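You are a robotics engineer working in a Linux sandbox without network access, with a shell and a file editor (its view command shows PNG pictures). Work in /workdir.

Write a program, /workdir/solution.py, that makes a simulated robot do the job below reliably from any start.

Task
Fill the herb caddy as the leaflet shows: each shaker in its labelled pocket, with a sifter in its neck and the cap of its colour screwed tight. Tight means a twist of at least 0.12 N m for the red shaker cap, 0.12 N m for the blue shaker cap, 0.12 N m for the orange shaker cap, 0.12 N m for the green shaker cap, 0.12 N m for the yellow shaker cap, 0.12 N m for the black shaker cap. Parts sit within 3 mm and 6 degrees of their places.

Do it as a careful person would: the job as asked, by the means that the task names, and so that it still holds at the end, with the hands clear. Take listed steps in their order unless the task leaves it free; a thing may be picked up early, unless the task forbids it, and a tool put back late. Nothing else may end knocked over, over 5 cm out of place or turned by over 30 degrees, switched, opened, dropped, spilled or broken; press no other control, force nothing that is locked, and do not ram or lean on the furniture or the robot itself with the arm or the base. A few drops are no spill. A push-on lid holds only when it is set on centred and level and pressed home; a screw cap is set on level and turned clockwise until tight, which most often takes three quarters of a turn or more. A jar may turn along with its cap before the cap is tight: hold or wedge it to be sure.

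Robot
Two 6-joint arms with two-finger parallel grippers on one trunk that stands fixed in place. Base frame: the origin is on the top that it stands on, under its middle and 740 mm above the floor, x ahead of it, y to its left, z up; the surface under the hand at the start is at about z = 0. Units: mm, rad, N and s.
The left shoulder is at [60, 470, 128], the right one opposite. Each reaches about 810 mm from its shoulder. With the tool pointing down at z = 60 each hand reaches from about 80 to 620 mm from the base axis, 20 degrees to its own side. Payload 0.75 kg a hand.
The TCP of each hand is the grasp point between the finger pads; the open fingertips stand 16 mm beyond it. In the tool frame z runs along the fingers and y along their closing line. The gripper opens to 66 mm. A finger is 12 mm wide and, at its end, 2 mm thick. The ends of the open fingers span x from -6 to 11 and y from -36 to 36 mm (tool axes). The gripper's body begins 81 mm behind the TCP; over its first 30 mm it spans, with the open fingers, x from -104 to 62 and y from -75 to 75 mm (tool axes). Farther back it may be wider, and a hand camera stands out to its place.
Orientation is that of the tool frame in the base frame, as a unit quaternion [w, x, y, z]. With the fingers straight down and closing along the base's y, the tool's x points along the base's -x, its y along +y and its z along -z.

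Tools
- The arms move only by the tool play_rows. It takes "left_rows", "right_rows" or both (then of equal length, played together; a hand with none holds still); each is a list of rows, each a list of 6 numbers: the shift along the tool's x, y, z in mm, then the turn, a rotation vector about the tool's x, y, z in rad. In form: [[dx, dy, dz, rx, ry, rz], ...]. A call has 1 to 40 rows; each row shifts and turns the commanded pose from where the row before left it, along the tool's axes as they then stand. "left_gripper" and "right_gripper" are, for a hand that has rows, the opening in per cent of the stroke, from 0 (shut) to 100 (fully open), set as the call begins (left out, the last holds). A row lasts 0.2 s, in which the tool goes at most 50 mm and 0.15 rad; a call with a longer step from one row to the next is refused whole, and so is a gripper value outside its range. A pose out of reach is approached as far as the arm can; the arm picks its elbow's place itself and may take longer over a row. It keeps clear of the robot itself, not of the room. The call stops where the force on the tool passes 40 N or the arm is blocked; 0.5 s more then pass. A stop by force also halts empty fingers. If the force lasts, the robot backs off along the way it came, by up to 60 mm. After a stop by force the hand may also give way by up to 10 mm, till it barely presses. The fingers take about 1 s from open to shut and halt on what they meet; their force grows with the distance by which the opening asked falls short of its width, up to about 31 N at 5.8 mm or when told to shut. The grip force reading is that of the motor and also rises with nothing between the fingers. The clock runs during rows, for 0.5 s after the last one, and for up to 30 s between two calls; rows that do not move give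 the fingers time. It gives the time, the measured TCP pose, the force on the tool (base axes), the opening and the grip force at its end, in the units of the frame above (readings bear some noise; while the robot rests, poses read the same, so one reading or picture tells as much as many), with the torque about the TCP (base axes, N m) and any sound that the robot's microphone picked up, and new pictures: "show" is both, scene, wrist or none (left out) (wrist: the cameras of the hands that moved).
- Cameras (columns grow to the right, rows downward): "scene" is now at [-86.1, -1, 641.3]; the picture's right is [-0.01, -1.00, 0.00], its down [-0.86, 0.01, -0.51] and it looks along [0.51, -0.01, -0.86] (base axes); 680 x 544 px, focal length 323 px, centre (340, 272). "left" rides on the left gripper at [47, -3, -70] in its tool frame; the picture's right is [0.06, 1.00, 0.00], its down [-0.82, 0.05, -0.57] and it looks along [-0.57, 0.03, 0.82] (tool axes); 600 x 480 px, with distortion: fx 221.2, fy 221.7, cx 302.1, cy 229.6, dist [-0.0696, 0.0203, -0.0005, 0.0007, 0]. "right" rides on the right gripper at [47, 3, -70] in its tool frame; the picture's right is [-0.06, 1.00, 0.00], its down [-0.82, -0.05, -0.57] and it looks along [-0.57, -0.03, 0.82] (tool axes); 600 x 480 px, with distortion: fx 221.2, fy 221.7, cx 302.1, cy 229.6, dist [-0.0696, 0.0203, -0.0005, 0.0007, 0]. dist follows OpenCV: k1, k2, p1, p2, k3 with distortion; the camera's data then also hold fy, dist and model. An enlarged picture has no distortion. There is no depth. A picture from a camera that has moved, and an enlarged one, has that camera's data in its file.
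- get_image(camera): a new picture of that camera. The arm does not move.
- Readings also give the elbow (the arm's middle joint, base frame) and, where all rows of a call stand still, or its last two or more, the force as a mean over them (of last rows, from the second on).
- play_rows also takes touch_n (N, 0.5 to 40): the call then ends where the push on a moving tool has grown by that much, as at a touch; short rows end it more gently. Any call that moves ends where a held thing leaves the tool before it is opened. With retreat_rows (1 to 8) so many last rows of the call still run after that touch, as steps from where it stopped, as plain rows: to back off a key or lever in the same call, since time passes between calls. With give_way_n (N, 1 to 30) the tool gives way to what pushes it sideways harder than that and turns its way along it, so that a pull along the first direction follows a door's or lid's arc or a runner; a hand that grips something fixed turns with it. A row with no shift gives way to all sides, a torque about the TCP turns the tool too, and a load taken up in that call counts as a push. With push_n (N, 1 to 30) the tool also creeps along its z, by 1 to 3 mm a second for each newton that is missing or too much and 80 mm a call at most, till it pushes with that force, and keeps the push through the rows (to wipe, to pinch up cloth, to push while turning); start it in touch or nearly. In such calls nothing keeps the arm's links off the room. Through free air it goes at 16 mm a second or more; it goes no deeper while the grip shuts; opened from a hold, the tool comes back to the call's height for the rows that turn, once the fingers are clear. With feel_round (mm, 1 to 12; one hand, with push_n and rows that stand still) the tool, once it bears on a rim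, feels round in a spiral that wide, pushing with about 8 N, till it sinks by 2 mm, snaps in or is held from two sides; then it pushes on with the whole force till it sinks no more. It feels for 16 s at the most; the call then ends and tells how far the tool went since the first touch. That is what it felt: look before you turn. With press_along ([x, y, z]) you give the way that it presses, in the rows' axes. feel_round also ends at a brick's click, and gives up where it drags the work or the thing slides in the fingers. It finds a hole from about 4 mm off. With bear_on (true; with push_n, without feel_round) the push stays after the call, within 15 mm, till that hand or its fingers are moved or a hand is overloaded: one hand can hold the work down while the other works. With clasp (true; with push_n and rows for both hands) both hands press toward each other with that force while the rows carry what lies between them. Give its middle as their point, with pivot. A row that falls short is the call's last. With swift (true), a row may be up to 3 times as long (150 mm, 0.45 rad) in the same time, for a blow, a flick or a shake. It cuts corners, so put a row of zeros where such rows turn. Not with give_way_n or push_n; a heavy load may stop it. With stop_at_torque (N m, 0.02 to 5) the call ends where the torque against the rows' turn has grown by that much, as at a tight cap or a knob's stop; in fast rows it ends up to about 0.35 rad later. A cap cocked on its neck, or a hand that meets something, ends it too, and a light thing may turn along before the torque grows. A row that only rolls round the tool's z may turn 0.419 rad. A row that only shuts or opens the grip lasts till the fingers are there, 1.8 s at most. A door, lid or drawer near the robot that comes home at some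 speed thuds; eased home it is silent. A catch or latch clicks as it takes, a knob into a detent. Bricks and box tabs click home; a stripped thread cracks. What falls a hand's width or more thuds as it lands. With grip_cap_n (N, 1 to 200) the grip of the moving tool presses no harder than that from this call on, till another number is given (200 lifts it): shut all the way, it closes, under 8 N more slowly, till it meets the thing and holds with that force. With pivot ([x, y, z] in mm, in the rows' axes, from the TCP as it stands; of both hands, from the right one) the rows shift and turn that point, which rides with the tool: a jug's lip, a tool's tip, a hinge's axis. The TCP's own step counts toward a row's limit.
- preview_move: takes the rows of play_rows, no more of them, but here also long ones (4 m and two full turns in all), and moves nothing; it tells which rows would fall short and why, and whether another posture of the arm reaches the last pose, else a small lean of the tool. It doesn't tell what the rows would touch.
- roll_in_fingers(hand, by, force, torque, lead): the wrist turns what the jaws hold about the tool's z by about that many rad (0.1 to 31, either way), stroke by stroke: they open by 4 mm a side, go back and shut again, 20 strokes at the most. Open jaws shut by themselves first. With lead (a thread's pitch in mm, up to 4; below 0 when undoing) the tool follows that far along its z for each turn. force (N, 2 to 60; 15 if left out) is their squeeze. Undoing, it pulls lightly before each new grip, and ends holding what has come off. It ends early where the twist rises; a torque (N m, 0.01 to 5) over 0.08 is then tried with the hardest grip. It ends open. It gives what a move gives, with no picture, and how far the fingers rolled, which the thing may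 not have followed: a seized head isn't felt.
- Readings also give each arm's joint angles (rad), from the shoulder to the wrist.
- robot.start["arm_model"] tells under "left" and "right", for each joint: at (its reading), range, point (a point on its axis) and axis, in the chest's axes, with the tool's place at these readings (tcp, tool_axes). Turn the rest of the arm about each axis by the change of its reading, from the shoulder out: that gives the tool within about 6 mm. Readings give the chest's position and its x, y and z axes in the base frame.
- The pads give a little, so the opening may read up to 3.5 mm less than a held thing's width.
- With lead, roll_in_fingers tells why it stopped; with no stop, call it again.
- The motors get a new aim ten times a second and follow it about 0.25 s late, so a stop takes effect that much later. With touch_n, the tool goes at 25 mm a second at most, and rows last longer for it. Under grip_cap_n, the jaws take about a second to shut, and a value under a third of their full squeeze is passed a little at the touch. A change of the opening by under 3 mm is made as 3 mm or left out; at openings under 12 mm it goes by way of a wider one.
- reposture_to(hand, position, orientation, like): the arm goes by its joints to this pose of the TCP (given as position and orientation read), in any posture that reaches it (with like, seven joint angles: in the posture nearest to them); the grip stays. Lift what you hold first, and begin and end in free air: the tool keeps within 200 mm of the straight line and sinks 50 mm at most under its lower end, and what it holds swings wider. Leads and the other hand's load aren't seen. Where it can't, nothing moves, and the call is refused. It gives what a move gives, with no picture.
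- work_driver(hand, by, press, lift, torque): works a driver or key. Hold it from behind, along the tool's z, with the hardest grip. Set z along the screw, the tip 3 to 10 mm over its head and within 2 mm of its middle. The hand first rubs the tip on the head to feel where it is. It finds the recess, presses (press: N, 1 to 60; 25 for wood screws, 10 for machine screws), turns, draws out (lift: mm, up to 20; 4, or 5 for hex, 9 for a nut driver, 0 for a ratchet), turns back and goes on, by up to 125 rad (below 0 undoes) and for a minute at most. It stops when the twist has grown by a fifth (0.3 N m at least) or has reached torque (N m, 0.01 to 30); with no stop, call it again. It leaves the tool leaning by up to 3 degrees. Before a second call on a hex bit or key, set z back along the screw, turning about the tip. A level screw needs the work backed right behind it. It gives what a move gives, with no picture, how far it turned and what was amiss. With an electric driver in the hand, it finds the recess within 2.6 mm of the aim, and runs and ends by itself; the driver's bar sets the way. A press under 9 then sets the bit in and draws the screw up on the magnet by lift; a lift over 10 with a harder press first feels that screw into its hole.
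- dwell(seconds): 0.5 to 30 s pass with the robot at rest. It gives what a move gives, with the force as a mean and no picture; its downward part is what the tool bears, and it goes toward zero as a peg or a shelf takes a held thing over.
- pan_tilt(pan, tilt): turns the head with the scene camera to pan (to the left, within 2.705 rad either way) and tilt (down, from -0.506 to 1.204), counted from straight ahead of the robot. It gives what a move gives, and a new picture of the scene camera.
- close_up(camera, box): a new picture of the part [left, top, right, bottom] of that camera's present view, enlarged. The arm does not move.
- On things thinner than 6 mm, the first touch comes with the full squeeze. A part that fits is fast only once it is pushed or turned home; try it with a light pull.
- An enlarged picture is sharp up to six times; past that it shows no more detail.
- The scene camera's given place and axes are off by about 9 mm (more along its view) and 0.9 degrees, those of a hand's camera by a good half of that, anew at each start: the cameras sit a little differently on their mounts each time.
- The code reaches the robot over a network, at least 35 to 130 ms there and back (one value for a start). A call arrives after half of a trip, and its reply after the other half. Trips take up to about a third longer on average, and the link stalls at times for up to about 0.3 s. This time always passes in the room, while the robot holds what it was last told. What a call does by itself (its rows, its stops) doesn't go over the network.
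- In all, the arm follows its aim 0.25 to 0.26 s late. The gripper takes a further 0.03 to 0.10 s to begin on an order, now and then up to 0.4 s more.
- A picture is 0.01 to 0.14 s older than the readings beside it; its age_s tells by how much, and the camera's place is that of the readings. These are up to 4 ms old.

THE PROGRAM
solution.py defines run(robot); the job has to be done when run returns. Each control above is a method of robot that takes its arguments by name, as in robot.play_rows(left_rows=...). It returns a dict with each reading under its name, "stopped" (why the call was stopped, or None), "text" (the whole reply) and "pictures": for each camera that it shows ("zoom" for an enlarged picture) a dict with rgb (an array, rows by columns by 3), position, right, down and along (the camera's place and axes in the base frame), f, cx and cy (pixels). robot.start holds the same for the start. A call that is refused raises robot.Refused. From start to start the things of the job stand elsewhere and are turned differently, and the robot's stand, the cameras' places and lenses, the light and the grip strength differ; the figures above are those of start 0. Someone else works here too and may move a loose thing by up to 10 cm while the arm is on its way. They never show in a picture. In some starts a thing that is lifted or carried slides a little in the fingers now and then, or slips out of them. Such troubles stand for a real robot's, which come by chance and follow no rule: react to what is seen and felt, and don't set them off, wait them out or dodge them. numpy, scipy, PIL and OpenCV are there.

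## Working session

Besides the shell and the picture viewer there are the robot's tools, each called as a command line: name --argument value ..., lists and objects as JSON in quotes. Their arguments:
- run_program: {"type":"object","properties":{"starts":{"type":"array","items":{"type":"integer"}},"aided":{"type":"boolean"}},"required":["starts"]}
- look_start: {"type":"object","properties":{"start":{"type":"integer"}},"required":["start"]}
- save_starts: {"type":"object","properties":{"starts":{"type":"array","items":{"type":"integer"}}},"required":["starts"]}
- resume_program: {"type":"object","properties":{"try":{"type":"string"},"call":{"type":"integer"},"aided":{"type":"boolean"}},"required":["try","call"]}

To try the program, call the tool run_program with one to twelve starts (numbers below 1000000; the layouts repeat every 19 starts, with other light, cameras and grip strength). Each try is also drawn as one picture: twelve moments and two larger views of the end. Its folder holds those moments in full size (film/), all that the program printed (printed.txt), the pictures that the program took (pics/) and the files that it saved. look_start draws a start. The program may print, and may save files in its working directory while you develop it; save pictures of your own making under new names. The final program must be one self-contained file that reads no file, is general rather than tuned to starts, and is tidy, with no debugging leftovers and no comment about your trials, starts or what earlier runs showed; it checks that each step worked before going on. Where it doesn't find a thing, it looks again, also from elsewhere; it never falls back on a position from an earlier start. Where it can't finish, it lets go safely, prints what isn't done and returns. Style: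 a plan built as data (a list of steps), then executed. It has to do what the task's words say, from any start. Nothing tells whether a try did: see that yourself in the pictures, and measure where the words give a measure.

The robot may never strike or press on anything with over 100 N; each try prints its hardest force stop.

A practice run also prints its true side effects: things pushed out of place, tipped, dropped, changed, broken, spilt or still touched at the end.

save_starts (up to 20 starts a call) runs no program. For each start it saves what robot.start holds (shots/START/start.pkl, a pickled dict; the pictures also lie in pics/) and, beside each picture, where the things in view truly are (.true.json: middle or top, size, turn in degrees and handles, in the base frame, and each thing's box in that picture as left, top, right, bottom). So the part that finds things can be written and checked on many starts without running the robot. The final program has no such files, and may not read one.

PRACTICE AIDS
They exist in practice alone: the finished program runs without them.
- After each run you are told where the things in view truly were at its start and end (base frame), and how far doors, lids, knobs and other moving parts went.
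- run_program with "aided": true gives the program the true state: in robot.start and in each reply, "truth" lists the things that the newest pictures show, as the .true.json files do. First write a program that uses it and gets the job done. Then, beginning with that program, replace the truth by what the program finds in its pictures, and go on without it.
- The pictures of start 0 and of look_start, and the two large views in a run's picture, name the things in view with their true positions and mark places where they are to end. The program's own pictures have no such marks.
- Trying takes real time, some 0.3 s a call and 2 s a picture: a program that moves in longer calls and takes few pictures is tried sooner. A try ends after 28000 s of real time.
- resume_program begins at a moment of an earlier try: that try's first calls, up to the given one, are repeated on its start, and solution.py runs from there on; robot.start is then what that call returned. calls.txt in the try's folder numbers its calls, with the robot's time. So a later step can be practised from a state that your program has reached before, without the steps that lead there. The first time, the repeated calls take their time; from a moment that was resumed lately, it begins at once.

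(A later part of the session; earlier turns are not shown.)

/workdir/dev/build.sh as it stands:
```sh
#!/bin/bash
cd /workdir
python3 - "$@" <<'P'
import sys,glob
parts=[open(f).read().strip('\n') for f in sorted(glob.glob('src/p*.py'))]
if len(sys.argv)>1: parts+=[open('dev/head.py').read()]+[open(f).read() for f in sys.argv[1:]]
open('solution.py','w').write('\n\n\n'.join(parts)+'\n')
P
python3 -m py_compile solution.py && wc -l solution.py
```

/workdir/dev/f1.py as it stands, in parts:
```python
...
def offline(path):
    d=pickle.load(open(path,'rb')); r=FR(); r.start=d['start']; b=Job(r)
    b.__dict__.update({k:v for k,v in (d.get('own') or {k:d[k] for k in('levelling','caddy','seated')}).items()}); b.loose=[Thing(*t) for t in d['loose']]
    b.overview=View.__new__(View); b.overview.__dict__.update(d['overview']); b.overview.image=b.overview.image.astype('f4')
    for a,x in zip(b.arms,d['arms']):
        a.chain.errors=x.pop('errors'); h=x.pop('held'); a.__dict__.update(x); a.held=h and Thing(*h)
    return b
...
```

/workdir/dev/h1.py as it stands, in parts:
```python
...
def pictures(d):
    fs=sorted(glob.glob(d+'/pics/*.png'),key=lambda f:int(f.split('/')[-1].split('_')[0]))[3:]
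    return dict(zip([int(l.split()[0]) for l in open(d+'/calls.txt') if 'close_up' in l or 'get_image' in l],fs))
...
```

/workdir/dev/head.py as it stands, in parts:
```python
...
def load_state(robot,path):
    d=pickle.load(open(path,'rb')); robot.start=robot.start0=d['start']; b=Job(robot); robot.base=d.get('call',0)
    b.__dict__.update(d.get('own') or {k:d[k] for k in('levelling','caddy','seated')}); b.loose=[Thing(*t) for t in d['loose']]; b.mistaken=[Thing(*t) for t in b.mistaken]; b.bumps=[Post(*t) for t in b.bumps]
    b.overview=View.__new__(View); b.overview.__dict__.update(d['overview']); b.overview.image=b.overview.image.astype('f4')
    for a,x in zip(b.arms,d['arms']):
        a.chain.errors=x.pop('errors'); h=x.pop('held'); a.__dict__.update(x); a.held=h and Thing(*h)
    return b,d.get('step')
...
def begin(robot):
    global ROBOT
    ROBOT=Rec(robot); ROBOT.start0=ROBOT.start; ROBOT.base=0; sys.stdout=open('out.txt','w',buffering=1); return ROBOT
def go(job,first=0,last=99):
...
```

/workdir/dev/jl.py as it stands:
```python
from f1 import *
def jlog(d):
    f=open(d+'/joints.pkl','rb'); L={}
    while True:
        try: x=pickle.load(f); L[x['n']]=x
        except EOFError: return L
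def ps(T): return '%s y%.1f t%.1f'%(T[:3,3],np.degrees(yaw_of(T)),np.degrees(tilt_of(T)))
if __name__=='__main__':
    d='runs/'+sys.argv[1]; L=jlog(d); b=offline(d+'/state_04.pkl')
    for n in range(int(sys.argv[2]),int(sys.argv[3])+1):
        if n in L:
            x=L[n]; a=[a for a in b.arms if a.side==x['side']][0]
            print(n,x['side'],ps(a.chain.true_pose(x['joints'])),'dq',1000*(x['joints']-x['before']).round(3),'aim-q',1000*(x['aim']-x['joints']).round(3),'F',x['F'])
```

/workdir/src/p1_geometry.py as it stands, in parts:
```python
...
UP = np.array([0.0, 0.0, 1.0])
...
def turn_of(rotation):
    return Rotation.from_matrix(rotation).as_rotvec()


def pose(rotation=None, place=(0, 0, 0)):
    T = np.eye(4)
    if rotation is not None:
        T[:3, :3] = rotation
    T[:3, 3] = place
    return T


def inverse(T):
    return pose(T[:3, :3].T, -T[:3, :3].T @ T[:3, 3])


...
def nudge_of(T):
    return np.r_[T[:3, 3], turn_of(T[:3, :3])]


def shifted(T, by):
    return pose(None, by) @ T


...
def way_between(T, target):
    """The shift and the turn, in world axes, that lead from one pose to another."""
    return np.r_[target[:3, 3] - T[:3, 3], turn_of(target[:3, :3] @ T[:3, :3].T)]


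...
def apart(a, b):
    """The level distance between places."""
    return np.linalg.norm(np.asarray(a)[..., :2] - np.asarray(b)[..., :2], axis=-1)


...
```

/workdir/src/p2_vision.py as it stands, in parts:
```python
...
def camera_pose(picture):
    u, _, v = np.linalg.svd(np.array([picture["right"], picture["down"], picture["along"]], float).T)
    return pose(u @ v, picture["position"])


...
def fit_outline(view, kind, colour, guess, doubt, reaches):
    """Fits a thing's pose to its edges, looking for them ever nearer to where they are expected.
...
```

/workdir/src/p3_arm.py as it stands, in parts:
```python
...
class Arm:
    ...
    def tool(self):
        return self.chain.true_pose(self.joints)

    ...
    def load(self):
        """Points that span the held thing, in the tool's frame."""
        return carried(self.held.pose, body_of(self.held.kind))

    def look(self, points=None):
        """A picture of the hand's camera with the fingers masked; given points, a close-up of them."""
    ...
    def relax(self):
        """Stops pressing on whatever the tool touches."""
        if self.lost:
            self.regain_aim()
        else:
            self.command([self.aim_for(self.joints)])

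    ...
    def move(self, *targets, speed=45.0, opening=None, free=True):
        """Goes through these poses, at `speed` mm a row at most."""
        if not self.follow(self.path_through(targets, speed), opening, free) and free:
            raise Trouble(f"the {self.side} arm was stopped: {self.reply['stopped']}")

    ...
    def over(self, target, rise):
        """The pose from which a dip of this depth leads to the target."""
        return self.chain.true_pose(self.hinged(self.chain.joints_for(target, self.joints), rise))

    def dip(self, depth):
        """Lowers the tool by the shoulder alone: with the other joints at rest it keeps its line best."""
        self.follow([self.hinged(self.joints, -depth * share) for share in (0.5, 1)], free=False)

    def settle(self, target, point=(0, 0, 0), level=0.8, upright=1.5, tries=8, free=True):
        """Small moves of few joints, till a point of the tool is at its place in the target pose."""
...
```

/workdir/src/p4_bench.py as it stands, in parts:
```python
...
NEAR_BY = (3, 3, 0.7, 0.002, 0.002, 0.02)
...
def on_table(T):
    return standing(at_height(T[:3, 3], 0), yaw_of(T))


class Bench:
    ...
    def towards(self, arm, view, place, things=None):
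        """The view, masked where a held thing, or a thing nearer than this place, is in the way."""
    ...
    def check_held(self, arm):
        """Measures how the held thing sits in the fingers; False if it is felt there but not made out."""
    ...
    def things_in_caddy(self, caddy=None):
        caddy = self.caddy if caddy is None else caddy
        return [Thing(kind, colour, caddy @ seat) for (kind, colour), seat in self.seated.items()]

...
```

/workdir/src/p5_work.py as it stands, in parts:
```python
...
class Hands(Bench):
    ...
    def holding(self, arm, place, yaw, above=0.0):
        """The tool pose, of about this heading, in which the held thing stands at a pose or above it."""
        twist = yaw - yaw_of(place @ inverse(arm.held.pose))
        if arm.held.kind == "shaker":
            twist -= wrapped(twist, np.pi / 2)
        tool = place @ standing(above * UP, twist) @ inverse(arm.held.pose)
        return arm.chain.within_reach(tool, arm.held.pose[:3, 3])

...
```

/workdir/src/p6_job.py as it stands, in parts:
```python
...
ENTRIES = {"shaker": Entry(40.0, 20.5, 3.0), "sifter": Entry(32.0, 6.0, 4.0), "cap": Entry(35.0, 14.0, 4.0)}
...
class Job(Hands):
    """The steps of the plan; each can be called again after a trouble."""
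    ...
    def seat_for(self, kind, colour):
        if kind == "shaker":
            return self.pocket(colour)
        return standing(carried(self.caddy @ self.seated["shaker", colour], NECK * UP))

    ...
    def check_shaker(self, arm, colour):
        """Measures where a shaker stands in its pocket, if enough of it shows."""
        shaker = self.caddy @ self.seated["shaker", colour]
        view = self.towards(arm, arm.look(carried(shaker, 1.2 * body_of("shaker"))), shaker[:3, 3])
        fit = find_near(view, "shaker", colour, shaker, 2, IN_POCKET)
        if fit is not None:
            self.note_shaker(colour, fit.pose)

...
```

View /workdir/pics/m.png

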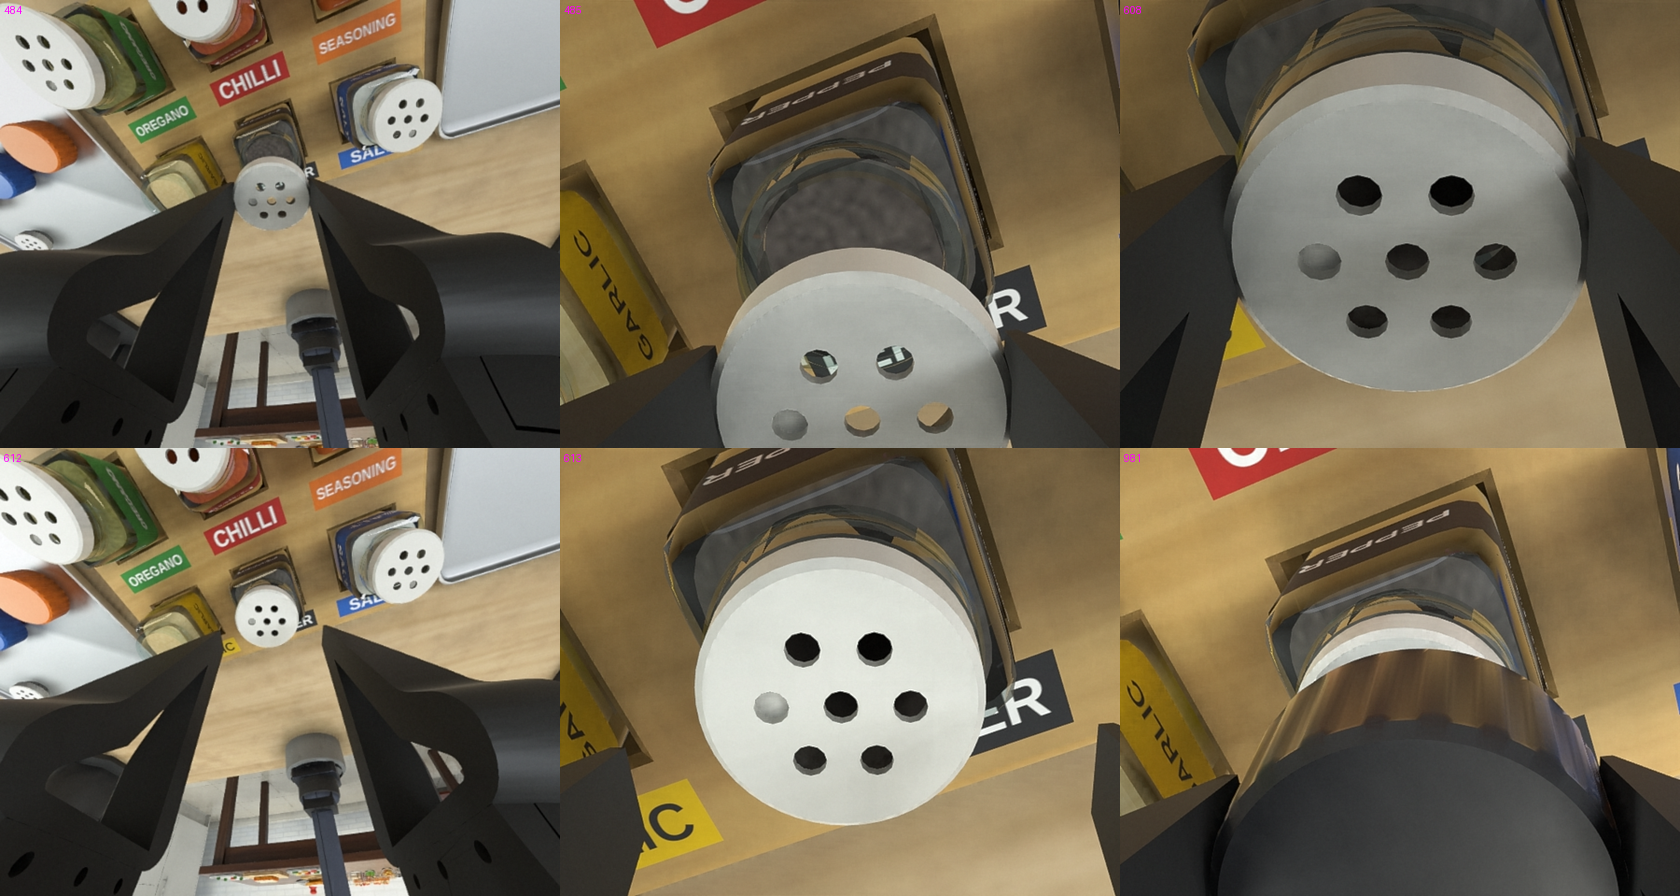

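```bash
cd /workdir && cat > dev/e15.py <<'E'
def scan(self,arm,place,yaw,feel):
    entry=ENTRIES[arm.held.kind]
    def height(): return (arm.tool@arm.held.pose)[2,3]-place[2,3]
    def eyes(tag):
        v=arm.look(); c=fit_outline(self.towards(arm,v,self.caddy[:3,3],self.things_in_caddy()),'caddy',None,on_table(self.caddy),NEAR_BY,(6,4,3,2,1.2,.8))
        t=[(x['name'][:6],x['centre'],x['tilt']) for x in ROBOT.truth if 'pepper' in x['name'] or 'sifter' in x['name'] and apart(x['centre'],place[:3,3])<25]
        print('  ',tag,'off',way_between(place,arm.tool@arm.held.pose)*[1,1,1,57,57,0],'caddy',(c.pose-self.caddy)[:3,3],t)
    for off in [(0,0),(0,1),(0,2),(0,3),(0,-1),(0,-2),(1.5,0),(-1.5,0),(1.5,1.5),(-1.5,1.5),(0,0)]:
        hover=arm.over(self.holding(arm,shifted(place,(*off,0)),yaw,entry.rim),5)
        arm.move(hover,speed=10); arm.settle(hover,arm.held.pose[:3,3],level=.5); print('OFF',off); eyes('hover')
        arm.dip(height()-entry.rim+4); eyes('dip')
        arm.dip(height()-entry.rim+9); eyes('dip2')
        arm.relax(); arm.move(shifted(arm.tool,14*UP),speed=10,free=False); self.check_held(arm); self.check_shaker(arm,'black'); place=self.seat_for('sifter','black')
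    raise SystemExit
def run(robot):
    robot=begin(robot); job,step=load_state(robot,'/workdir/runs/038_start112/state_14.pkl'); Job.lower=scan
    go(job,14,15)
E
grep -n "load_state(" dev/e*.py | head -3; dev/build.sh dev/e15.py
```

```text
dev/e15.py:16:    robot=begin(robot); job,step=load_state(robot,'/workdir/runs/038_start112/state_14.pkl'); Job.lower=scan
dev/e5.py:2:    robot=begin(robot); t0=_time.time(); b=load_state(Hands,robot,'/workdir/runs/012_start3/jars.pkl'); a=b.arms[0]
dev/e6.py:3:    robot=begin(robot); t0=_time.time(); b=load_state(Hands,robot,'/workdir/runs/014_start3/sifters.pkl'); a=b.arms[0]; b.survey()
2108 solution.py
```

resume_program --try "038_start112" --call 450 --aided true

```text
start 112: the program ran to its end; ended at 791 s after 168 calls; force stops 0; side effects: hs sifter1 is still touched; picture: runs/039_start112/film.png
truly, at the start (base frame, mm): bamboo herb caddy middle [373.0, -39.0, 17.0], turned -88.0 degrees; garlic shaker middle [424.0, 329.0, 41.0], turned -89.0 degrees; white sifter middle [279.0, 315.0, 11.0], turned -84.0 degrees; oregano shaker middle [431.0, 258.0, 41.0], turned -80.0 degrees; white sifter middle [286.0, 243.0, 11.0], turned -84.0 degrees; salt shaker middle [438.0, 186.0, 41.0], turned -76.0 degrees; white sifter middle [293.0, 172.0, 11.0], turned -84.0 degrees; chilli shaker middle [444.0, -228.0, 41.0], turned -95.0 degrees; white sifter middle [298.0, -228.0, 11.0], turned -90.0 degrees; pepper shaker middle [444.0, -300.0, 41.0], turned -86.0 degrees; white sifter middle [221.0, -300.0, 7.0], turned -123.0 degrees; seasoning shaker middle [444.0, -372.0, 41.0], turned -82.0 degrees; white sifter middle [93.0, -280.0, 7.0], turned -75.0 degrees; red shaker cap middle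 [351.0, 322.0, 15.0], turned -84.0 degrees; blue shaker cap middle [358.0, 250.0, 15.0], turned -84.0 degrees; orange shaker cap middle [366.0, 179.0, 15.0], turned -84.0 degrees
truly, at the end (base frame, mm): bamboo herb caddy middle [335.0, -33.0, 17.0], turned -88.0 degrees; garlic shaker middle [302.0, 42.0, 49.0], turned 91.0 degrees; white sifter middle [279.0, 315.0, 11.0], turned -84.0 degrees; oregano shaker middle [383.0, 44.0, 49.0], turned 92.0 degrees; white sifter middle [301.0, -41.0, 107.0], turned -46.0 degrees; salt shaker middle [306.0, -110.0, 49.0], turned 91.0 degrees; white sifter middle [383.0, 44.0, 87.0], turned 15.0 degrees; chilli shaker middle [385.0, -31.0, 49.0], turned -85.0 degrees; white sifter middle [388.0, -107.0, 87.0], turned 150.0 degrees; pepper shaker middle [303.0, -34.0, 49.0], turned -178.0 degrees; white sifter middle [385.0, -31.0, 87.0], turned -106.0 degrees; seasoning shaker middle [388.0, -107.0, 49.0], turned -179.0 degrees; white sifter middle [306.0, -111.0, 87.0], turned 77.0 degrees; red shaker cap middle [351.0, 322.0, 15.0], turned -84.0 degrees; blue shaker cap middle [358.0, 250.0, 15.0], turned -84.0 degrees; orange shaker cap middle [366.0, 179.0, 15.0], turned -84.0 degrees
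```

```bash
cd /workdir; sed -n '/OFF/,$p' runs/039_start112/out.txt | grep -v "check_held" | cut -c1-170
```

```text
OFF (0, 0)
   hover off [-0.2 -3.1 10.4  0.5 -0.6  0. ] caddy [ 0.1 -0.2  0.2] [('white ', [303.0, -37.0, 98.0], 0), ('pepper', [303.0, -33.0, 49.0], 0)]
    dip ('8.4', '[ 0.1  1.8 -4.9]', [1.2, 2.9, 6.9]) #39-40
   dip off [-0.9 -4.7  5.2  0.3 -0.1  0. ] caddy [ 0.  -0.1  0.1] [('white ', [303.0, -38.0, 93.0], 1), ('pepper', [303.0, -33.0, 49.0], 0)]
    dip ('8.2', '[ 0.4  2.7 -0.6]', [2.9, 5.7, 12.1]) #41-42
   dip2 off [-1.  -4.9  5.2  0.5 -0.5  0. ] caddy [-0.  -0.3  0.1] [('white ', [302.0, -38.0, 93.0], 0), ('pepper', [303.0, -33.0, 49.0], 0)]
      see sifter None w8 [ 0.4 -0.3  0.7 -0.7  0.1 -0.1] s1.00 n93 #46
      see shaker black w2 [ 0.1 -0.4 -0.1 -0.  -0.2 -0.2] s0.82 n59 #47
OFF (0, 1)
   hover off [-0.9 -2.2 10.9  0.4  0.1  0. ] caddy [ 0.1 -0.3  0.1] [('white ', [302.0, -36.0, 98.0], 0), ('pepper', [303.0, -33.0, 49.0], 0)]
    dip ('8.9', '[-0.5  1.2 -5. ]', [1.8, 4.8, 10.3]) #51-52
   dip off [-2.  -4.2  5.8  0.2  0.6  0. ] caddy [ 0.1 -0.1 -0. ] [('white ', [301.0, -38.0, 93.0], 1), ('pepper', [303.0, -33.0, 49.0], 0)]
    dip ('8.8', '[0.4 3.1 0.6]', [2.6, 4.8, 15.0]) #53-54
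   dip2 off [-2.  -4.3  5.5  0.4  0.3  0. ] caddy [-0.1 -0.2 -0.3] [('white ', [301.0, -38.0, 93.0], 0), ('pepper', [303.0, -33.0, 49.0], 0)]
      see sifter None w8 [-0.3 -0.1 -0.2 -0.4  0.3  0.3] s1.00 n94 #58
      see shaker black w2 [ 0.   0.3 -0.2  0.   0.1 -0.1] s0.81 n60 #59
OFF (0, 2)
   hover off [-0.7 -1.3 10.4  0.7 -0.2  0. ] caddy [-0.  -0.3  0.2] [('white ', [303.0, -35.0, 98.0], 1), ('pepper', [303.0, -33.0, 49.0], 0)]
    dip ('8.4', '[-0.   1.6 -3.8]', [0.8, 1.1, 9.9]) #65-66
   dip off [-1.2 -3.3  5.6  0.6  0.2  0. ] caddy [-0.1 -0.2 -0.1] [('white ', [302.0, -37.0, 93.0], 0), ('pepper', [303.0, -33.0, 49.0], 0)]
    dip ('8.6', '[0.5 3.6 0. ]', [2.6, 4.6, 14.0]) #67-68
   dip2 off [-1.  -3.2  5.3  0.7 -0.1  0. ] caddy [-0.1 -0.3 -0. ] [('white ', [302.0, -37.0, 93.0], 0), ('pepper', [303.0, -33.0, 49.0], 0)]
      see sifter None w8 [-0.6  0.3 -0.5  0.5  0.5 -0.1] s1.00 n95 #72
      see shaker black w2 [ 0.   0.1 -0.   0.  -0.1  0.1] s0.80 n61 #73
OFF (0, 3)
   hover off [-0.5 -0.1 12.1  0.5 -0.4  0. ] caddy [ 0.1 -0.1 -0. ] [('white ', [303.0, -34.0, 100.0], 1), ('pepper', [303.0, -33.0, 49.0], 0)]
    dip ('10.1', '[-0.8  0.8 -6.8]', [-0.4, -1.0, 4.6]) #77-78
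   dip off [-2.1 -2.9  4.5  0.1  0.4  0. ] caddy [ 0.1 -0.1 -0.2] [('white ', [302.0, -37.0, 93.0], 1), ('pepper', [303.0, -33.0, 49.0], 0)]
    dip ('7.5', '[0.5 3.  0.6]', [3.2, 5.3, 12.5]) #79-80
   dip2 off [-2.  -3.1  4.5  0.3  0.1  0. ] caddy [ 0.1 -0.1 -0. ] [('white ', [302.0, -37.0, 93.0], 1), ('pepper', [303.0, -33.0, 49.0], 0)]
      see sifter None w8 [ 0.1 -0.5  0.5 -1.4  0.4  0.2] s0.98 n93 #84
      see shaker black w2 [ 0.1  0.1 -0.2  0.1  0.1 -0.2] s0.77 n57 #85
OFF (0, -1)
   hover off [ 0.6 -4.1  9.3 -0.1 -1.1  0. ] caddy [ 0.1 -0.3  0.1] [('white ', [304.0, -37.0, 97.0], 2), ('pepper', [303.0, -33.0, 49.0], 0)]
    dip ('7.3', '[-0.8  2.  -2.9]', [2.5, 6.0, 10.2]) #89-90
   dip off [-0.4 -5.7  5.4 -0.  -0.9  0. ] caddy [ 0.1 -0.2 -0.1] [('white ', [303.0, -39.0, 93.0], 1), ('pepper', [303.0, -33.0, 49.0], 0)]
    dip ('8.4', '[-0.1  3.3  0.5]', [2.3, 4.3, 13.2]) #91-92
   dip2 off [-0.4 -5.7  5.1  0.1 -1.1  0. ] caddy [-0.  -0.2 -0.2] [('white ', [303.0, -39.0, 93.0], 1), ('pepper', [303.0, -33.0, 49.0], 0)]
      see sifter None w8 [ 0.1 -0.2  0.4 -0.3  0.5 -0.4] s0.99 n93 #96
      see shaker black w2 [-0.1  0.1 -0.3  0.1  0.1 -0.1] s0.84 n58 #97
OFF (0, -2)
   hover off [ 0.1 -4.8 10.1  0.2  0.   0. ] caddy [-0.1 -0.1  0.2] [('white ', [304.0, -38.0, 97.0], 1), ('pepper', [303.0, -33.0, 49.0], 0)]
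    dip ('8.1', '[-1.   1.5 -3.7]', [1.0, 3.5, 10.1]) #101-102
   dip off [-0.9 -6.9  5.7  0.   0.5  0. ] caddy [ 0.1 -0.1  0. ] [('white ', [302.0, -40.0, 93.0], 1), ('pepper', [303.0, -33.0, 49.0], 0)]
    dip ('8.7', '[-0.3  3.1  0.5]', [0.5, 2.0, 11.6]) #103-104
   dip2 off [-1.  -7.   5.7  0.2  0.2  0. ] caddy [-0.  -0.2  0.1] [('white ', [302.0, -40.0, 93.0], 1), ('pepper', [303.0, -33.0, 49.0], 0)]
      see sifter None w8 [-0.   0.1  0.2  0.  -0.4 -0.6] s1.00 n94 #108
      see shaker black w2 [-0.1 -0.1 -0.4  0.2  0.1  0.2] s0.83 n55 #109
OFF (1.5, 0)
   hover off [ 1.7 -3.5 10.5  0.1 -0.9  0. ] caddy [ 0.1 -0.3  0.2] [('white ', [305.0, -37.0, 98.0], 1), ('pepper', [303.0, -33.0, 49.0], 0)]
    dip ('8.5', '[-1.   1.4 -4.6]', [-2.2, -2.6, 7.3]) #113-114
   dip off [ 0.6 -5.5  5.7 -0.  -0.6  0. ] caddy [-0.1 -0.2 -0.1] [('white ', [304.0, -39.0, 93.0], 1), ('pepper', [303.0, -33.0, 49.0], 0)]
    dip ('8.7', '[0.  3.4 1.1]', [2.6, 4.6, 15.7]) #115-116
   dip2 off [ 0.9 -5.5  5.7  0.1 -0.9  0. ] caddy [ 0.1 -0.3 -0.2] [('white ', [304.0, -39.0, 93.0], 1), ('pepper', [303.0, -33.0, 49.0], 0)]
      see sifter None w8 [ 0.2 -0.2  0.4 -0.3  0.2 -0. ] s0.99 n93 #120
      see shaker black w2 [ 0.2  0.1 -0.4  0.2  0.   0.1] s0.78 n52 #121
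OFF (-1.5, 0)
   hover off [-1.4 -2.4 10.7  0.2 -0.5  0. ] caddy [ 0.  -0.1  0.1] [('white ', [302.0, -35.0, 98.0], 1), ('pepper', [303.0, -33.0, 49.0], 0)]
    dip ('8.7', '[-1.4  0.5 -3.7]', [-0.9, 0.0, 8.5]) #126-127
   dip off [-3.2 -5.8  6.1 -0.1  0.2  0. ] caddy [-0.  -0.3  0. ] [('white ', [300.0, -39.0, 93.0], 0), ('pepper', [303.0, -33.0, 49.0], 0)]
    dip ('9.1', '[0.1 3.3 0.6]', [1.7, 2.9, 13.4]) #128-129
   dip2 off [-3.3 -5.9  6.1 -0.  -0.   0. ] caddy [ 0.  -0.1 -0.1] [('white ', [300.0, -39.0, 93.0], 1), ('pepper', [303.0, -33.0, 49.0], 0)]
      see sifter None w8 [-0.2  0.2 -0.3  0.6  0.3  0. ] s1.00 n94 #133
      see shaker black w2 [-0.4 -0.4 -0.3  0.1  0.1  0.3] s0.78 n54 #134
OFF (1.5, 1.5)
   hover off [ 1.5 -1.6 10.1  0.1 -0.5  0. ] caddy [-0.2 -0.1  0.1] [('white ', [305.0, -35.0, 97.0], 1), ('pepper', [303.0, -33.0, 49.0], 0)]
    dip ('8.1', '[-0.3  1.1 -3.7]', [1.5, 1.2, 9.8]) #138-139
   dip off [ 0.9 -4.2  5.7 -0.1  0.   0. ] caddy [ 0.1 -0.4  0. ] [('white ', [304.0, -37.0, 93.0], 0), ('pepper', [303.0, -33.0, 49.0], 0)]
    dip ('8.7', '[0.1 3.3 0.1]', [1.2, 1.4, 11.2]) #140-141
   dip2 off [ 0.9 -4.2  5.7  0.1 -0.2  0. ] caddy [ 0.2 -0.2 -0. ] [('white ', [304.0, -38.0, 93.0], 1), ('pepper', [303.0, -33.0, 49.0], 0)]
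      see sifter None w8 [ 0.2 -0.   0.3 -0.5  0.4  0.3] s0.99 n93 #145
      see shaker black w2 [ 0.1  0.2 -0.1  0.1 -0.  -0.1] s0.80 n56 #146
OFF (-1.5, 1.5)
   hover off [-2.  -1.8 10.   0.3 -0.4  0. ] caddy [ 0.  -0.2  0.1] [('white ', [301.0, -35.0, 97.0], 1), ('pepper', [303.0, -33.0, 49.0], 0)]
    dip ('8.0', '[-0.6  1.2 -3.1]', [0.8, 3.1, 10.8]) #149-150
   dip off [-3.2 -3.8  5.9  0.2  0.   0. ] caddy [-0.  -0.2 -0.2] [('white ', [300.0, -37.0, 93.0], 1), ('pepper', [303.0, -33.0, 49.0], 0)]
    dip ('8.9', '[0.1 3.4 0.5]', [-1.6, -1.4, 11.6]) #151-152
   dip2 off [-3.1 -4.1  6.3  0.3 -0.3  0. ] caddy [ 0.1 -0.4  0.1] [('white ', [300.0, -37.0, 93.0], 1), ('pepper', [303.0, -33.0, 49.0], 0)]
      see sifter None w8 [-0.1  0.1 -0.   0.3 -0.3 -0.5] s0.98 n92 #156
      see shaker black w2 [-0.1 -0.2 -0.2  0.2 -0.   0. ] s0.73 n55 #157
OFF (0, 0)
   hover off [ 0.3 -3.1 10.4  0.2 -0.7  0. ] caddy [ 0.1 -0.2  0.2] [('white ', [303.0, -37.0, 97.0], 1), ('pepper', [303.0, -33.0, 49.0], 0)]
    dip ('8.4', '[-0.8  1.8 -3.6]', [0.9, 2.4, 12.1]) #160-161
   dip off [-0.6 -4.8  6.   0.  -0.4  0. ] caddy [ 0.  -0.3 -0.1] [('white ', [302.0, -38.0, 93.0], 1), ('pepper', [303.0, -33.0, 49.0], 0)]
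    dip ('9.0', '[-0.5  3.4  0.7]', [-0.8, 0.0, 11.8]) #162-163
   dip2 off [-0.6 -4.8  6.   0.2 -0.8  0. ] caddy [ 0.1 -0.1 -0.1] [('white ', [302.0, -39.0, 93.0], 1), ('pepper', [303.0, -33.0, 49.0], 0)]
      see sifter None w8 [ 0.2 -0.   0.2  0.  -0.3 -0.3] s0.98 n92 #167
      see shaker black w2 [-0.1 -0.1 -0.4  0.1  0.1  0.5] s0.80 n57 #168
```

```bash
cd /workdir && cat > dev/m3.py <<'E'
from jl import *
for d in sorted(glob.glob('runs/038_*')+glob.glob('runs/034_*')):
    L=jlog(d); s=d[5:]
    for side in('right','left'):
        X=[x for x in L.values() if x['side']==side]
        if len(X)<20: continue
        e=np.array([way_between(x['Traw'],x['read'])*[1,1,1,57.3,57.3,57.3] for x in X])
        s+=' | %s mean %s rms %s max %.1f'%(side[0],e.mean(0)[:3].round(1),np.sqrt((e**2).mean(0)).round(1),np.linalg.norm(e[:,:3],axis=1).max())
    print(s)
L=jlog('runs/038_start112')
for n in range(470,515):
    if n in L: x=L[n]; print(n,x['side'],x['read'][:3,3],way_between(x['Traw'],x['read'])*[1,1,1,57.3,57.3,57.3],x['raw'].round(2))
E
python3 dev/m3.py | cut -c1-220
```

```text
034_start100 | r mean [-0.2 -0.2  0.1] rms [0.3 0.3 0.3 0.1 0.1 0.1] max 1.1 | l mean [-0.  -0.3  0.1] rms [0.3 0.4 0.4 0.1 0.1 0.1] max 1.3
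034_start101 | r mean [-0.1 -0.3  0. ] rms [0.3 0.4 0.3 0.1 0.1 0.1] max 1.2 | l mean [-0.  -0.3 -0. ] rms [0.3 0.4 0.3 0.1 0.1 0.1] max 1.2
034_start102 | r mean [ 0.2 -0.1  0. ] rms [0.3 0.3 0.3 0.1 0.1 0.1] max 1.1 | l mean [ 0.1 -0.1 -0. ] rms [0.3 0.3 0.4 0.1 0.1 0.1] max 1.1
034_start103 | r mean [-0.   0.1 -0. ] rms [0.3 0.3 0.3 0.1 0.1 0.1] max 1.1 | l mean [ 0.   0.1 -0.1] rms [0.3 0.2 0.3 0.1 0.1 0.1] max 1.1
034_start104 | r mean [-0.2 -0.1 -0. ] rms [0.3 0.3 0.3 0.1 0.1 0.1] max 1.0 | l mean [-0.1 -0.1 -0.2] rms [0.3 0.2 0.4 0.1 0.1 0.1] max 1.2
034_start105 | r mean [ 0.2 -0.3 -0. ] rms [0.3 0.4 0.3 0.1 0.1 0.1] max 0.9 | l mean [ 0.2 -0.2  0. ] rms [0.4 0.3 0.3 0.1 0.1 0.1] max 0.9
034_start106 | r mean [-0.   0.1  0. ] rms [0.3 0.2 0.3 0.1 0.1 0.1] max 1.0 | l mean [-0.  0. -0.] rms [0.3 0.2 0.4 0.1 0.1 0.1] max 1.1
034_start107 | r mean [-0.2 -0.2 -0.1] rms [0.3 0.4 0.3 0.1 0.1 0.1] max 1.2 | l mean [-0.1 -0.3 -0.1] rms [0.3 0.4 0.4 0.1 0.1 0.1] max 1.2
034_start108 | r mean [-0.1 -0.2 -0.1] rms [0.3 0.3 0.3 0.1 0.1 0.1] max 0.8 | l mean [ 0.  -0.1  0.2] rms [0.3 0.3 0.4 0.1 0.1 0.1] max 1.0
034_start109 | r mean [ 0.  -0.3 -0. ] rms [0.3 0.4 0.3 0.1 0.1 0.1] max 1.1 | l mean [ 0.1 -0.2 -0. ] rms [0.3 0.3 0.4 0.1 0.1 0.1] max 1.2
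034_start110 | r mean [ 0.  -0.1 -0. ] rms [0.3 0.3 0.3 0.1 0.1 0.1] max 1.1 | l mean [-0.  -0.1 -0. ] rms [0.3 0.3 0.3 0.1 0.1 0.1] max 1.2
034_start111 | r mean [-0.  -0.1 -0.2] rms [0.3 0.3 0.4 0.1 0.1 0.1] max 1.2 | l mean [-0.1  0.  -0.1] rms [0.3 0.3 0.4 0.1 0.1 0.1] max 1.1
038_start102 | r mean [ 0.1 -0.1 -0. ] rms [0.3 0.3 0.3 0.1 0.1 0.1] max 1.1 | l mean [ 0.1 -0.1  0.1] rms [0.3 0.2 0.4 0.1 0.1 0.1] max 1.2
038_start104 | r mean [-0.2 -0.1 -0.1] rms [0.4 0.3 0.3 0.1 0.1 0.1] max 1.1 | l mean [-0.1 -0.1 -0.2] rms [0.3 0.3 0.4 0.1 0.1 0.1] max 1.4
038_start105 | r mean [ 0.3 -0.3 -0. ] rms [0.4 0.4 0.3 0.1 0.1 0.1] max 1.2 | l mean [ 0.3 -0.2  0. ] rms [0.4 0.3 0.3 0.1 0.1 0.1] max 1.3
038_start106 | r mean [ 0.1 -0.  -0. ] rms [0.3 0.3 0.3 0.1 0.1 0.1] max 1.1 | l mean [0.2 0.  0. ] rms [0.3 0.2 0.3 0.1 0.1 0.1] max 1.2
038_start108 | r mean [-0.  -0.2 -0. ] rms [0.3 0.3 0.3 0.1 0.1 0.1] max 1.2 | l mean [-0.  -0.1  0. ] rms [0.3 0.3 0.4 0.1 0.1 0.1] max 1.2
038_start109 | r mean [ 0.1 -0.3 -0.1] rms [0.3 0.4 0.4 0.1 0.1 0.1] max 1.2 | l mean [ 0.1 -0.2 -0.1] rms [0.3 0.3 0.3 0.1 0.1 0.1] max 1.1
038_start111 | r mean [-0.1 -0.  -0.2] rms [0.3 0.2 0.4 0.1 0.1 0.1] max 1.3 | l mean [-0.1 -0.  -0.1] rms [0.3 0.2 0.4 0.1 0.1 0.1] max 1.2
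038_start112 | r mean [-0.1 -0.2 -0.1] rms [0.3 0.3 0.4 0.1 0.1 0.1] max 1.3 | l mean [-0.1 -0.1 -0.1] rms [0.3 0.3 0.4 0.1 0.1 0.1] max 1.2
470 left [302.2 395.  224.9] [-0.28  0.03 -0.4  -0.    0.14  0.07] [ 0.27 -0.36  1.95  0.04  1.54 -0.02]
472 right [168.2   9.  133.1] [-0.6  -0.34 -0.06 -0.01  0.04  0.07] [1.35 0.47 1.23 0.   1.42 0.03]
474 right [165.6  11.6  38. ] [ 0.04 -0.93 -0.41 -0.15 -0.02  0.  ] [ 1.35  0.56  1.4   0.01  1.15 -0.23]
476 right [166.4  12.6  36.1] [-0.35 -0.69 -0.44 -0.08  0.02  0.01] [ 1.35  0.56  1.41  0.01  1.13 -0.23]
477 right [166.6  11.   35.1] [-0.59 -0.08 -0.27  0.02  0.09  0.06] [ 1.35  0.56  1.41  0.    1.14 -0.23]
478 right [167.   11.   24.5] [-0.31 -0.59 -0.83 -0.12  0.03  0.  ] [ 1.35  0.57  1.42  0.    1.11 -0.23]
479 right [166.3  11.   24.3] [-0.13 -0.79 -1.04 -0.1   0.02  0.06] [ 1.35  0.57  1.42  0.01  1.11 -0.23]
480 right [166.8  10.8  24.4] [ 0.02 -0.91 -0.94 -0.16  0.04 -0.09] [ 1.35  0.57  1.42  0.    1.11 -0.23]
481 right [166.8   9.2  38.3] [-0.42 -0.04  0.12  0.12 -0.03  0.07] [ 1.35  0.55  1.41  0.    1.15 -0.23]
483 right [297.4 -29.  136.5] [-0.18 -0.05 -0.9  -0.1   0.04 -0.03] [ 1.07  0.5   1.16  0.01  1.45 -1.81]
487 right [301.1 -30.4 116.9] [-0.16 -0.38  0.26  0.02 -0.04  0.  ] [ 1.07  0.5   1.22 -0.01  1.38 -1.81]
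488 right [300.8 -30.8 116.6] [-0.15 -0.21  0.28  0.07  0.    0.05] [ 1.07  0.5   1.22 -0.01  1.38 -1.81]
489 right [301.  -30.6 110.5] [ 0.11 -0.3   0.18  0.01 -0.02  0.06] [ 1.07  0.52  1.22 -0.01  1.38 -1.81]
490 right [301.  -30.5 110.4] [ 0.02 -0.37  0.08 -0.04  0.01  0.05] [ 1.07  0.52  1.22 -0.01  1.37 -1.81]
491 right [301.  -30.8 110.5] [ 0.11 -0.5   0.18  0.01 -0.02  0.06] [ 1.07  0.52  1.22 -0.01  1.38 -1.81]
492 right [300.5 -31.4 134.7] [-0.04 -0.42 -0.68 -0.1   0.08 -0.13] [ 1.07  0.5   1.16 -0.01  1.45 -1.81]
493 right [301.2 -31.2 137. ] [-0.15 -0.45 -0.49 -0.15  0.06 -0.02] [ 1.07  0.5   1.16 -0.01  1.46 -1.81]
497 right [299.6 -31.3 116.2] [-0.02 -0.3  -0.08  0.01 -0.01 -0.  ] [ 1.07  0.5   1.22 -0.    1.38 -1.81]
498 right [299.2 -31.2 115.8] [ 0.07 -0.13  0.12  0.13 -0.04  0.02] [ 1.07  0.5   1.23 -0.    1.38 -1.81]
499 right [299.3 -30.5 116. ] [-0.4  -0.48  0.28 -0.08 -0.11 -0.11] [ 1.07  0.5   1.23 -0.    1.38 -1.81]
500 right [300.  -30.5 110.2] [ 0.35 -0.38 -0.34 -0.04 -0.03 -0.1 ] [ 1.07  0.51  1.23 -0.    1.37 -1.81]
501 right [300.1 -30.3 110.2] [ 0.26 -0.53 -0.35 -0.03  0.01 -0.1 ] [ 1.07  0.51  1.23 -0.    1.37 -1.81]
502 right [300.3 -29.5 110.5] [ 0.18 -0.26 -0.07  0.03 -0.05 -0.1 ] [ 1.07  0.51  1.23 -0.    1.36 -1.81]
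503 right [299.7 -30.7 136.4] [-0.33 -0.44  0.29  0.08  0.01 -0.1 ] [ 1.07  0.5   1.17 -0.    1.44 -1.81]
504 right [300.6 -31.5 137.1] [-0.06 -0.32 -0.26  0.02  0.03 -0.01] [ 1.07  0.5   1.15 -0.01  1.46 -1.81]
508 right [298.6 -30.4 116.1] [-0.19 -0.11  0.02 -0.03  0.04  0.08] [ 1.07  0.5   1.22  0.    1.38 -1.81]
509 right [299.5 -30.7 115.9] [-0.15  0.06 -0.18  0.07  0.05  0.07] [ 1.07  0.5   1.22 -0.    1.38 -1.81]
510 right [299.6 -30.8 110.2] [-0.05 -0.05  0.62  0.14  0.03 -0.04] [ 1.07  0.52  1.22 -0.    1.38 -1.81]
511 right [299.6 -30.8 110.1] [-0.19 -0.31 -0.08  0.09  0.06 -0.04] [ 1.07  0.52  1.22 -0.    1.38 -1.81]
512 right [299.9 -25.2 104. ] [-0.19 -0.13  0.3  -0.06 -0.01  0.06] [ 1.08  0.54  1.21 -0.    1.37 -1.8 ]
514 right [300.1 -25.7 104.2] [ 0.2  -0.27  0.51  0.04 -0.06  0.06] [ 1.08  0.54  1.21 -0.    1.37 -1.8 ]
```

```bash
cd /workdir && cat > dev/m4.py <<'E'
from h1 import *
for d in sorted(glob.glob('runs/038_*')):
    P=pictures(d); L=jlog(d); b=offline(d+'/state_04.pkl')
    for a in b.arms:
        E=[];N=[]
        for n,f in P.items():
            if f.endswith(a.side+'.png') and n-1 in L and L[n-1]['side']==a.side:
                pic=json.load(open(f[:-4]+'.json')); E.append(nudge_of(inverse(L[n-1]['read'])@camera_pose(pic)@inverse(a.chain.mount))*[1,1,1,57.3,57.3,57.3]); N.append(n)
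        E=np.array(E); print(d[-3:],a.side,len(E),'mean',E.mean(0).round(1),'std',E.std(0).round(2),'mount',a.chain.mount[:3,3])
    if d.endswith('112'):
        st=b.robot.start
        for s in('right','left'): print(st[s+'_position'],st[s+'_orientation'],{k:v for k,v in st['pictures'][s].items() if k!='rgb'})
E
python3 dev/m4.py | cut -c1-330
```

```text
102 right 29 mean [ 1.  -0.6  0.  -0.  -0.1 -0. ] std [0.82 0.85 0.21 0.08 0.11 0.06] mount [ 46.15   3.52 -70.88]
102 left 40 mean [ 0.  -0.4 -0.3 -0.  -0.1  0. ] std [0.23 0.24 0.17 0.09 0.09 0.05] mount [ 47.09  -2.44 -70.78]
104 right 15 mean [ 1.3 -1.  -0.2  0.  -0.  -0. ] std [1.22 0.96 0.2  0.07 0.04 0.04] mount [ 45.95   3.62 -70.67]
104 left 54 mean [ 0.2 -0.4  0.1 -0.   0.   0. ] std [0.28 0.33 0.19 0.05 0.05 0.05] mount [ 47.18  -2.38 -71.27]
105 right 32 mean [ 0.7 -0.6  0.1 -0.1  0.  -0.1] std [0.96 0.94 0.46 0.11 0.11 0.05] mount [ 46.78   4.22 -70.99]
105 left 34 mean [-0.1 -0.3 -0.1 -0.1  0.1  0. ] std [0.21 0.27 0.19 0.15 0.1  0.04] mount [ 47.4   -2.48 -71.07]
106 right 31 mean [ 0.9 -0.5  0.3 -0.1 -0.1  0.1] std [0.85 0.9  0.21 0.06 0.06 0.06] mount [ 46.26   3.68 -70.97]
106 left 34 mean [-0.2 -0.4 -0.  -0.  -0.1  0.1] std [0.25 0.22 0.15 0.06 0.05 0.04] mount [ 47.45  -2.52 -71.06]
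108 right 25 mean [-0.1 -1.1  0.1 -0.  -0.  -0.1] std [0.7  0.86 0.17 0.03 0.05 0.04] mount [ 47.53   3.96 -70.66]
108 left 44 mean [-0.3 -0.4 -0.2  0.   0.1  0. ] std [0.18 0.27 0.2  0.06 0.04 0.05] mount [ 47.59  -2.59 -70.57]
109 right 39 mean [ 1.   1.3 -0.3 -0.  -0.1 -0.1] std [1.13 1.17 0.2  0.06 0.06 0.04] mount [ 46.05   1.81 -70.65]
109 left 34 mean [ 0.3 -0.3 -0.1  0.1 -0.1  0.1] std [0.31 0.34 0.2  0.06 0.08 0.04] mount [ 46.9   -2.62 -71.27]
111 right 17 mean [ 0.2  1.5 -0.5  0.  -0.  -0. ] std [0.99 1.12 0.23 0.05 0.07 0.04] mount [ 46.4    1.43 -70.66]
111 left 46 mean [ 0.1  0.  -0.  -0.1 -0.1  0.1] std [0.27 0.3  0.15 0.05 0.04 0.04] mount [ 47.1   -2.84 -71.28]
112 right 60 mean [ 0.5  1.7  0.1  0.1 -0.  -0. ] std [1.05 1.26 0.19 0.05 0.06 0.04] mount [ 47.05   1.22 -71.15]
112 left 22 mean [ 0.5 -0.2 -0.2 -0.  -0.1  0.1] std [0.32 0.48 0.15 0.04 0.05 0.04] mount [ 46.6   -2.87 -71.17]
[366.1, -328.8, 288.4] [-0.006, -0.001, 1.0, -0.004] {'position': array([ 319.9, -327.1,  360.1]), 'right': array([ 0.06,  1.  , -0.01]), 'down': array([ 0.82, -0.04,  0.56]), 'along': array([ 0.56, -0.04, -0.83]), 'f': 221.2, 'cx': 302.1, 'cy': 229.6, 'fy': 221.7, 'dist': array([-0.07,  0.02, -0.  ,  0.  ,  0.  ]), 'model': 'ra
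[285.2, 39.0, 262.6] [-0.003, 0.004, 1.0, 0.007] {'position': array([239. ,  35.5, 334. ]), 'right': array([-0.05,  1.  ,  0.01]), 'down': array([0.82, 0.04, 0.57]), 'along': array([ 0.57,  0.04, -0.82]), 'f': 221.2, 'cx': 302.1, 'cy': 229.6, 'fy': 221.7, 'dist': array([-0.07,  0.02, -0.  ,  0.  ,  0.  ]), 'model': 'radial', 'ag
```

```bash
cd /workdir && cat > dev/m5.py <<'E'
from h1 import *
for d in sorted(glob.glob('runs/038_*')):
    P=pictures(d); L=jlog(d); b=offline(d+'/state_04.pkl')
    for a in b.arms:
        A=[];y=[];N=[];rot=[]
        for n,f in P.items():
            if f.endswith(a.side+'.png') and n-1 in L and L[n-1]['side']==a.side:
                C=camera_pose(json.load(open(f[:-4]+'.json'))); x=L[n-1]; R=(C@inverse(a.chain.mount))[:3,:3]
                A.append(np.hstack([R,np.eye(3)[:,:2]])); y.append(C[:3,3]-x['read'][:3,3]); N.append(n); rot.append(turn_of(R@x['Traw'][:3,:3].T))
        s=np.linalg.lstsq(np.vstack(A),np.hstack(y),rcond=None)[0]; r=np.array([v-M@s for M,v in zip(A,y)]); rot=np.degrees(rot); m=np.linalg.norm(r,axis=1)
        print(d[-3:],a.side[0],'mount',s[:3],'offset',s[3:],'res',r.std(0),'max %.1f #%d'%(m.max(),N[m.argmax()]),'rot',rot.std(0),'max %.2f'%np.abs(rot).max())
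E
python3 dev/m5.py | cut -c1-330
```

```text
102 r mount [ 47.17   2.88 -70.85] offset [0.94 0.68] res [0.18 0.19 0.15] max 0.6 #702 rot [0.07 0.11 0.05] max 0.32
102 l mount [ 47.09  -2.81 -71.05] offset [-0.11  0.21] res [0.16 0.17 0.17] max 0.7 #661 rot [0.1  0.1  0.04] max 0.29
104 r mount [ 47.25   2.8  -70.9 ] offset [1.42 0.63] res [0.2  0.16 0.16] max 0.4 #14 rot [0.07 0.05 0.05] max 0.15
104 l mount [ 47.29  -2.82 -71.15] offset [-0.03  0.36] res [0.16 0.19 0.19] max 0.7 #869 rot [0.06 0.06 0.04] max 0.17
105 r mount [ 47.34   3.08 -70.97] offset [0.9  1.14] res [0.17 0.15 0.43] max 2.3 #787 rot [0.11 0.11 0.06] max 0.38
105 l mount [ 47.34  -2.79 -71.15] offset [-0.14  0.19] res [0.17 0.18 0.2 ] max 0.8 #40 rot [0.1  0.09 0.04] max 0.33
106 r mount [ 47.18   2.91 -70.78] offset [1.01 0.76] res [0.17 0.18 0.15] max 0.6 #511 rot [0.09 0.08 0.05] max 0.27
106 l mount [ 47.2   -2.89 -71.08] offset [-0.09  0.25] res [0.15 0.14 0.15] max 0.5 #355 rot [0.08 0.05 0.05] max 0.21
108 r mount [ 47.23   2.92 -70.66] offset [-0.2   1.11] res [0.14 0.16 0.15] max 0.4 #20 rot [0.05 0.04 0.05] max 0.15
108 l mount [ 47.33  -2.94 -70.78] offset [-0.22 -0.  ] res [0.17 0.17 0.2 ] max 0.8 #894 rot [0.06 0.06 0.05] max 0.20
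109 r mount [ 47.19   3.01 -70.96] offset [ 1.16 -1.15] res [0.15 0.15 0.15] max 0.4 #20 rot [0.09 0.08 0.04] max 0.23
109 l mount [ 47.17  -3.   -71.36] offset [0.37 0.13] res [0.21 0.16 0.2 ] max 0.8 #519 rot [0.1  0.09 0.05] max 0.26
111 r mount [ 47.12   2.76 -70.97] offset [ 0.77 -1.38] res [0.21 0.14 0.17] max 0.5 #26 rot [0.04 0.06 0.05] max 0.13
111 l mount [ 47.17  -2.84 -71.29] offset [ 0.35 -0.08] res [0.14 0.15 0.15] max 0.5 #63 rot [0.08 0.07 0.05] max 0.19
112 r mount [ 47.22   2.8  -70.96] offset [ 0.2  -1.65] res [0.19 0.18 0.18] max 0.7 #129 rot [0.08 0.06 0.05] max 0.19
112 l mount [ 47.07  -2.81 -71.42] offset [ 0.5  -0.29] res [0.21 0.17 0.12] max 0.5 #40 rot [0.09 0.08 0.05] max 0.20
```

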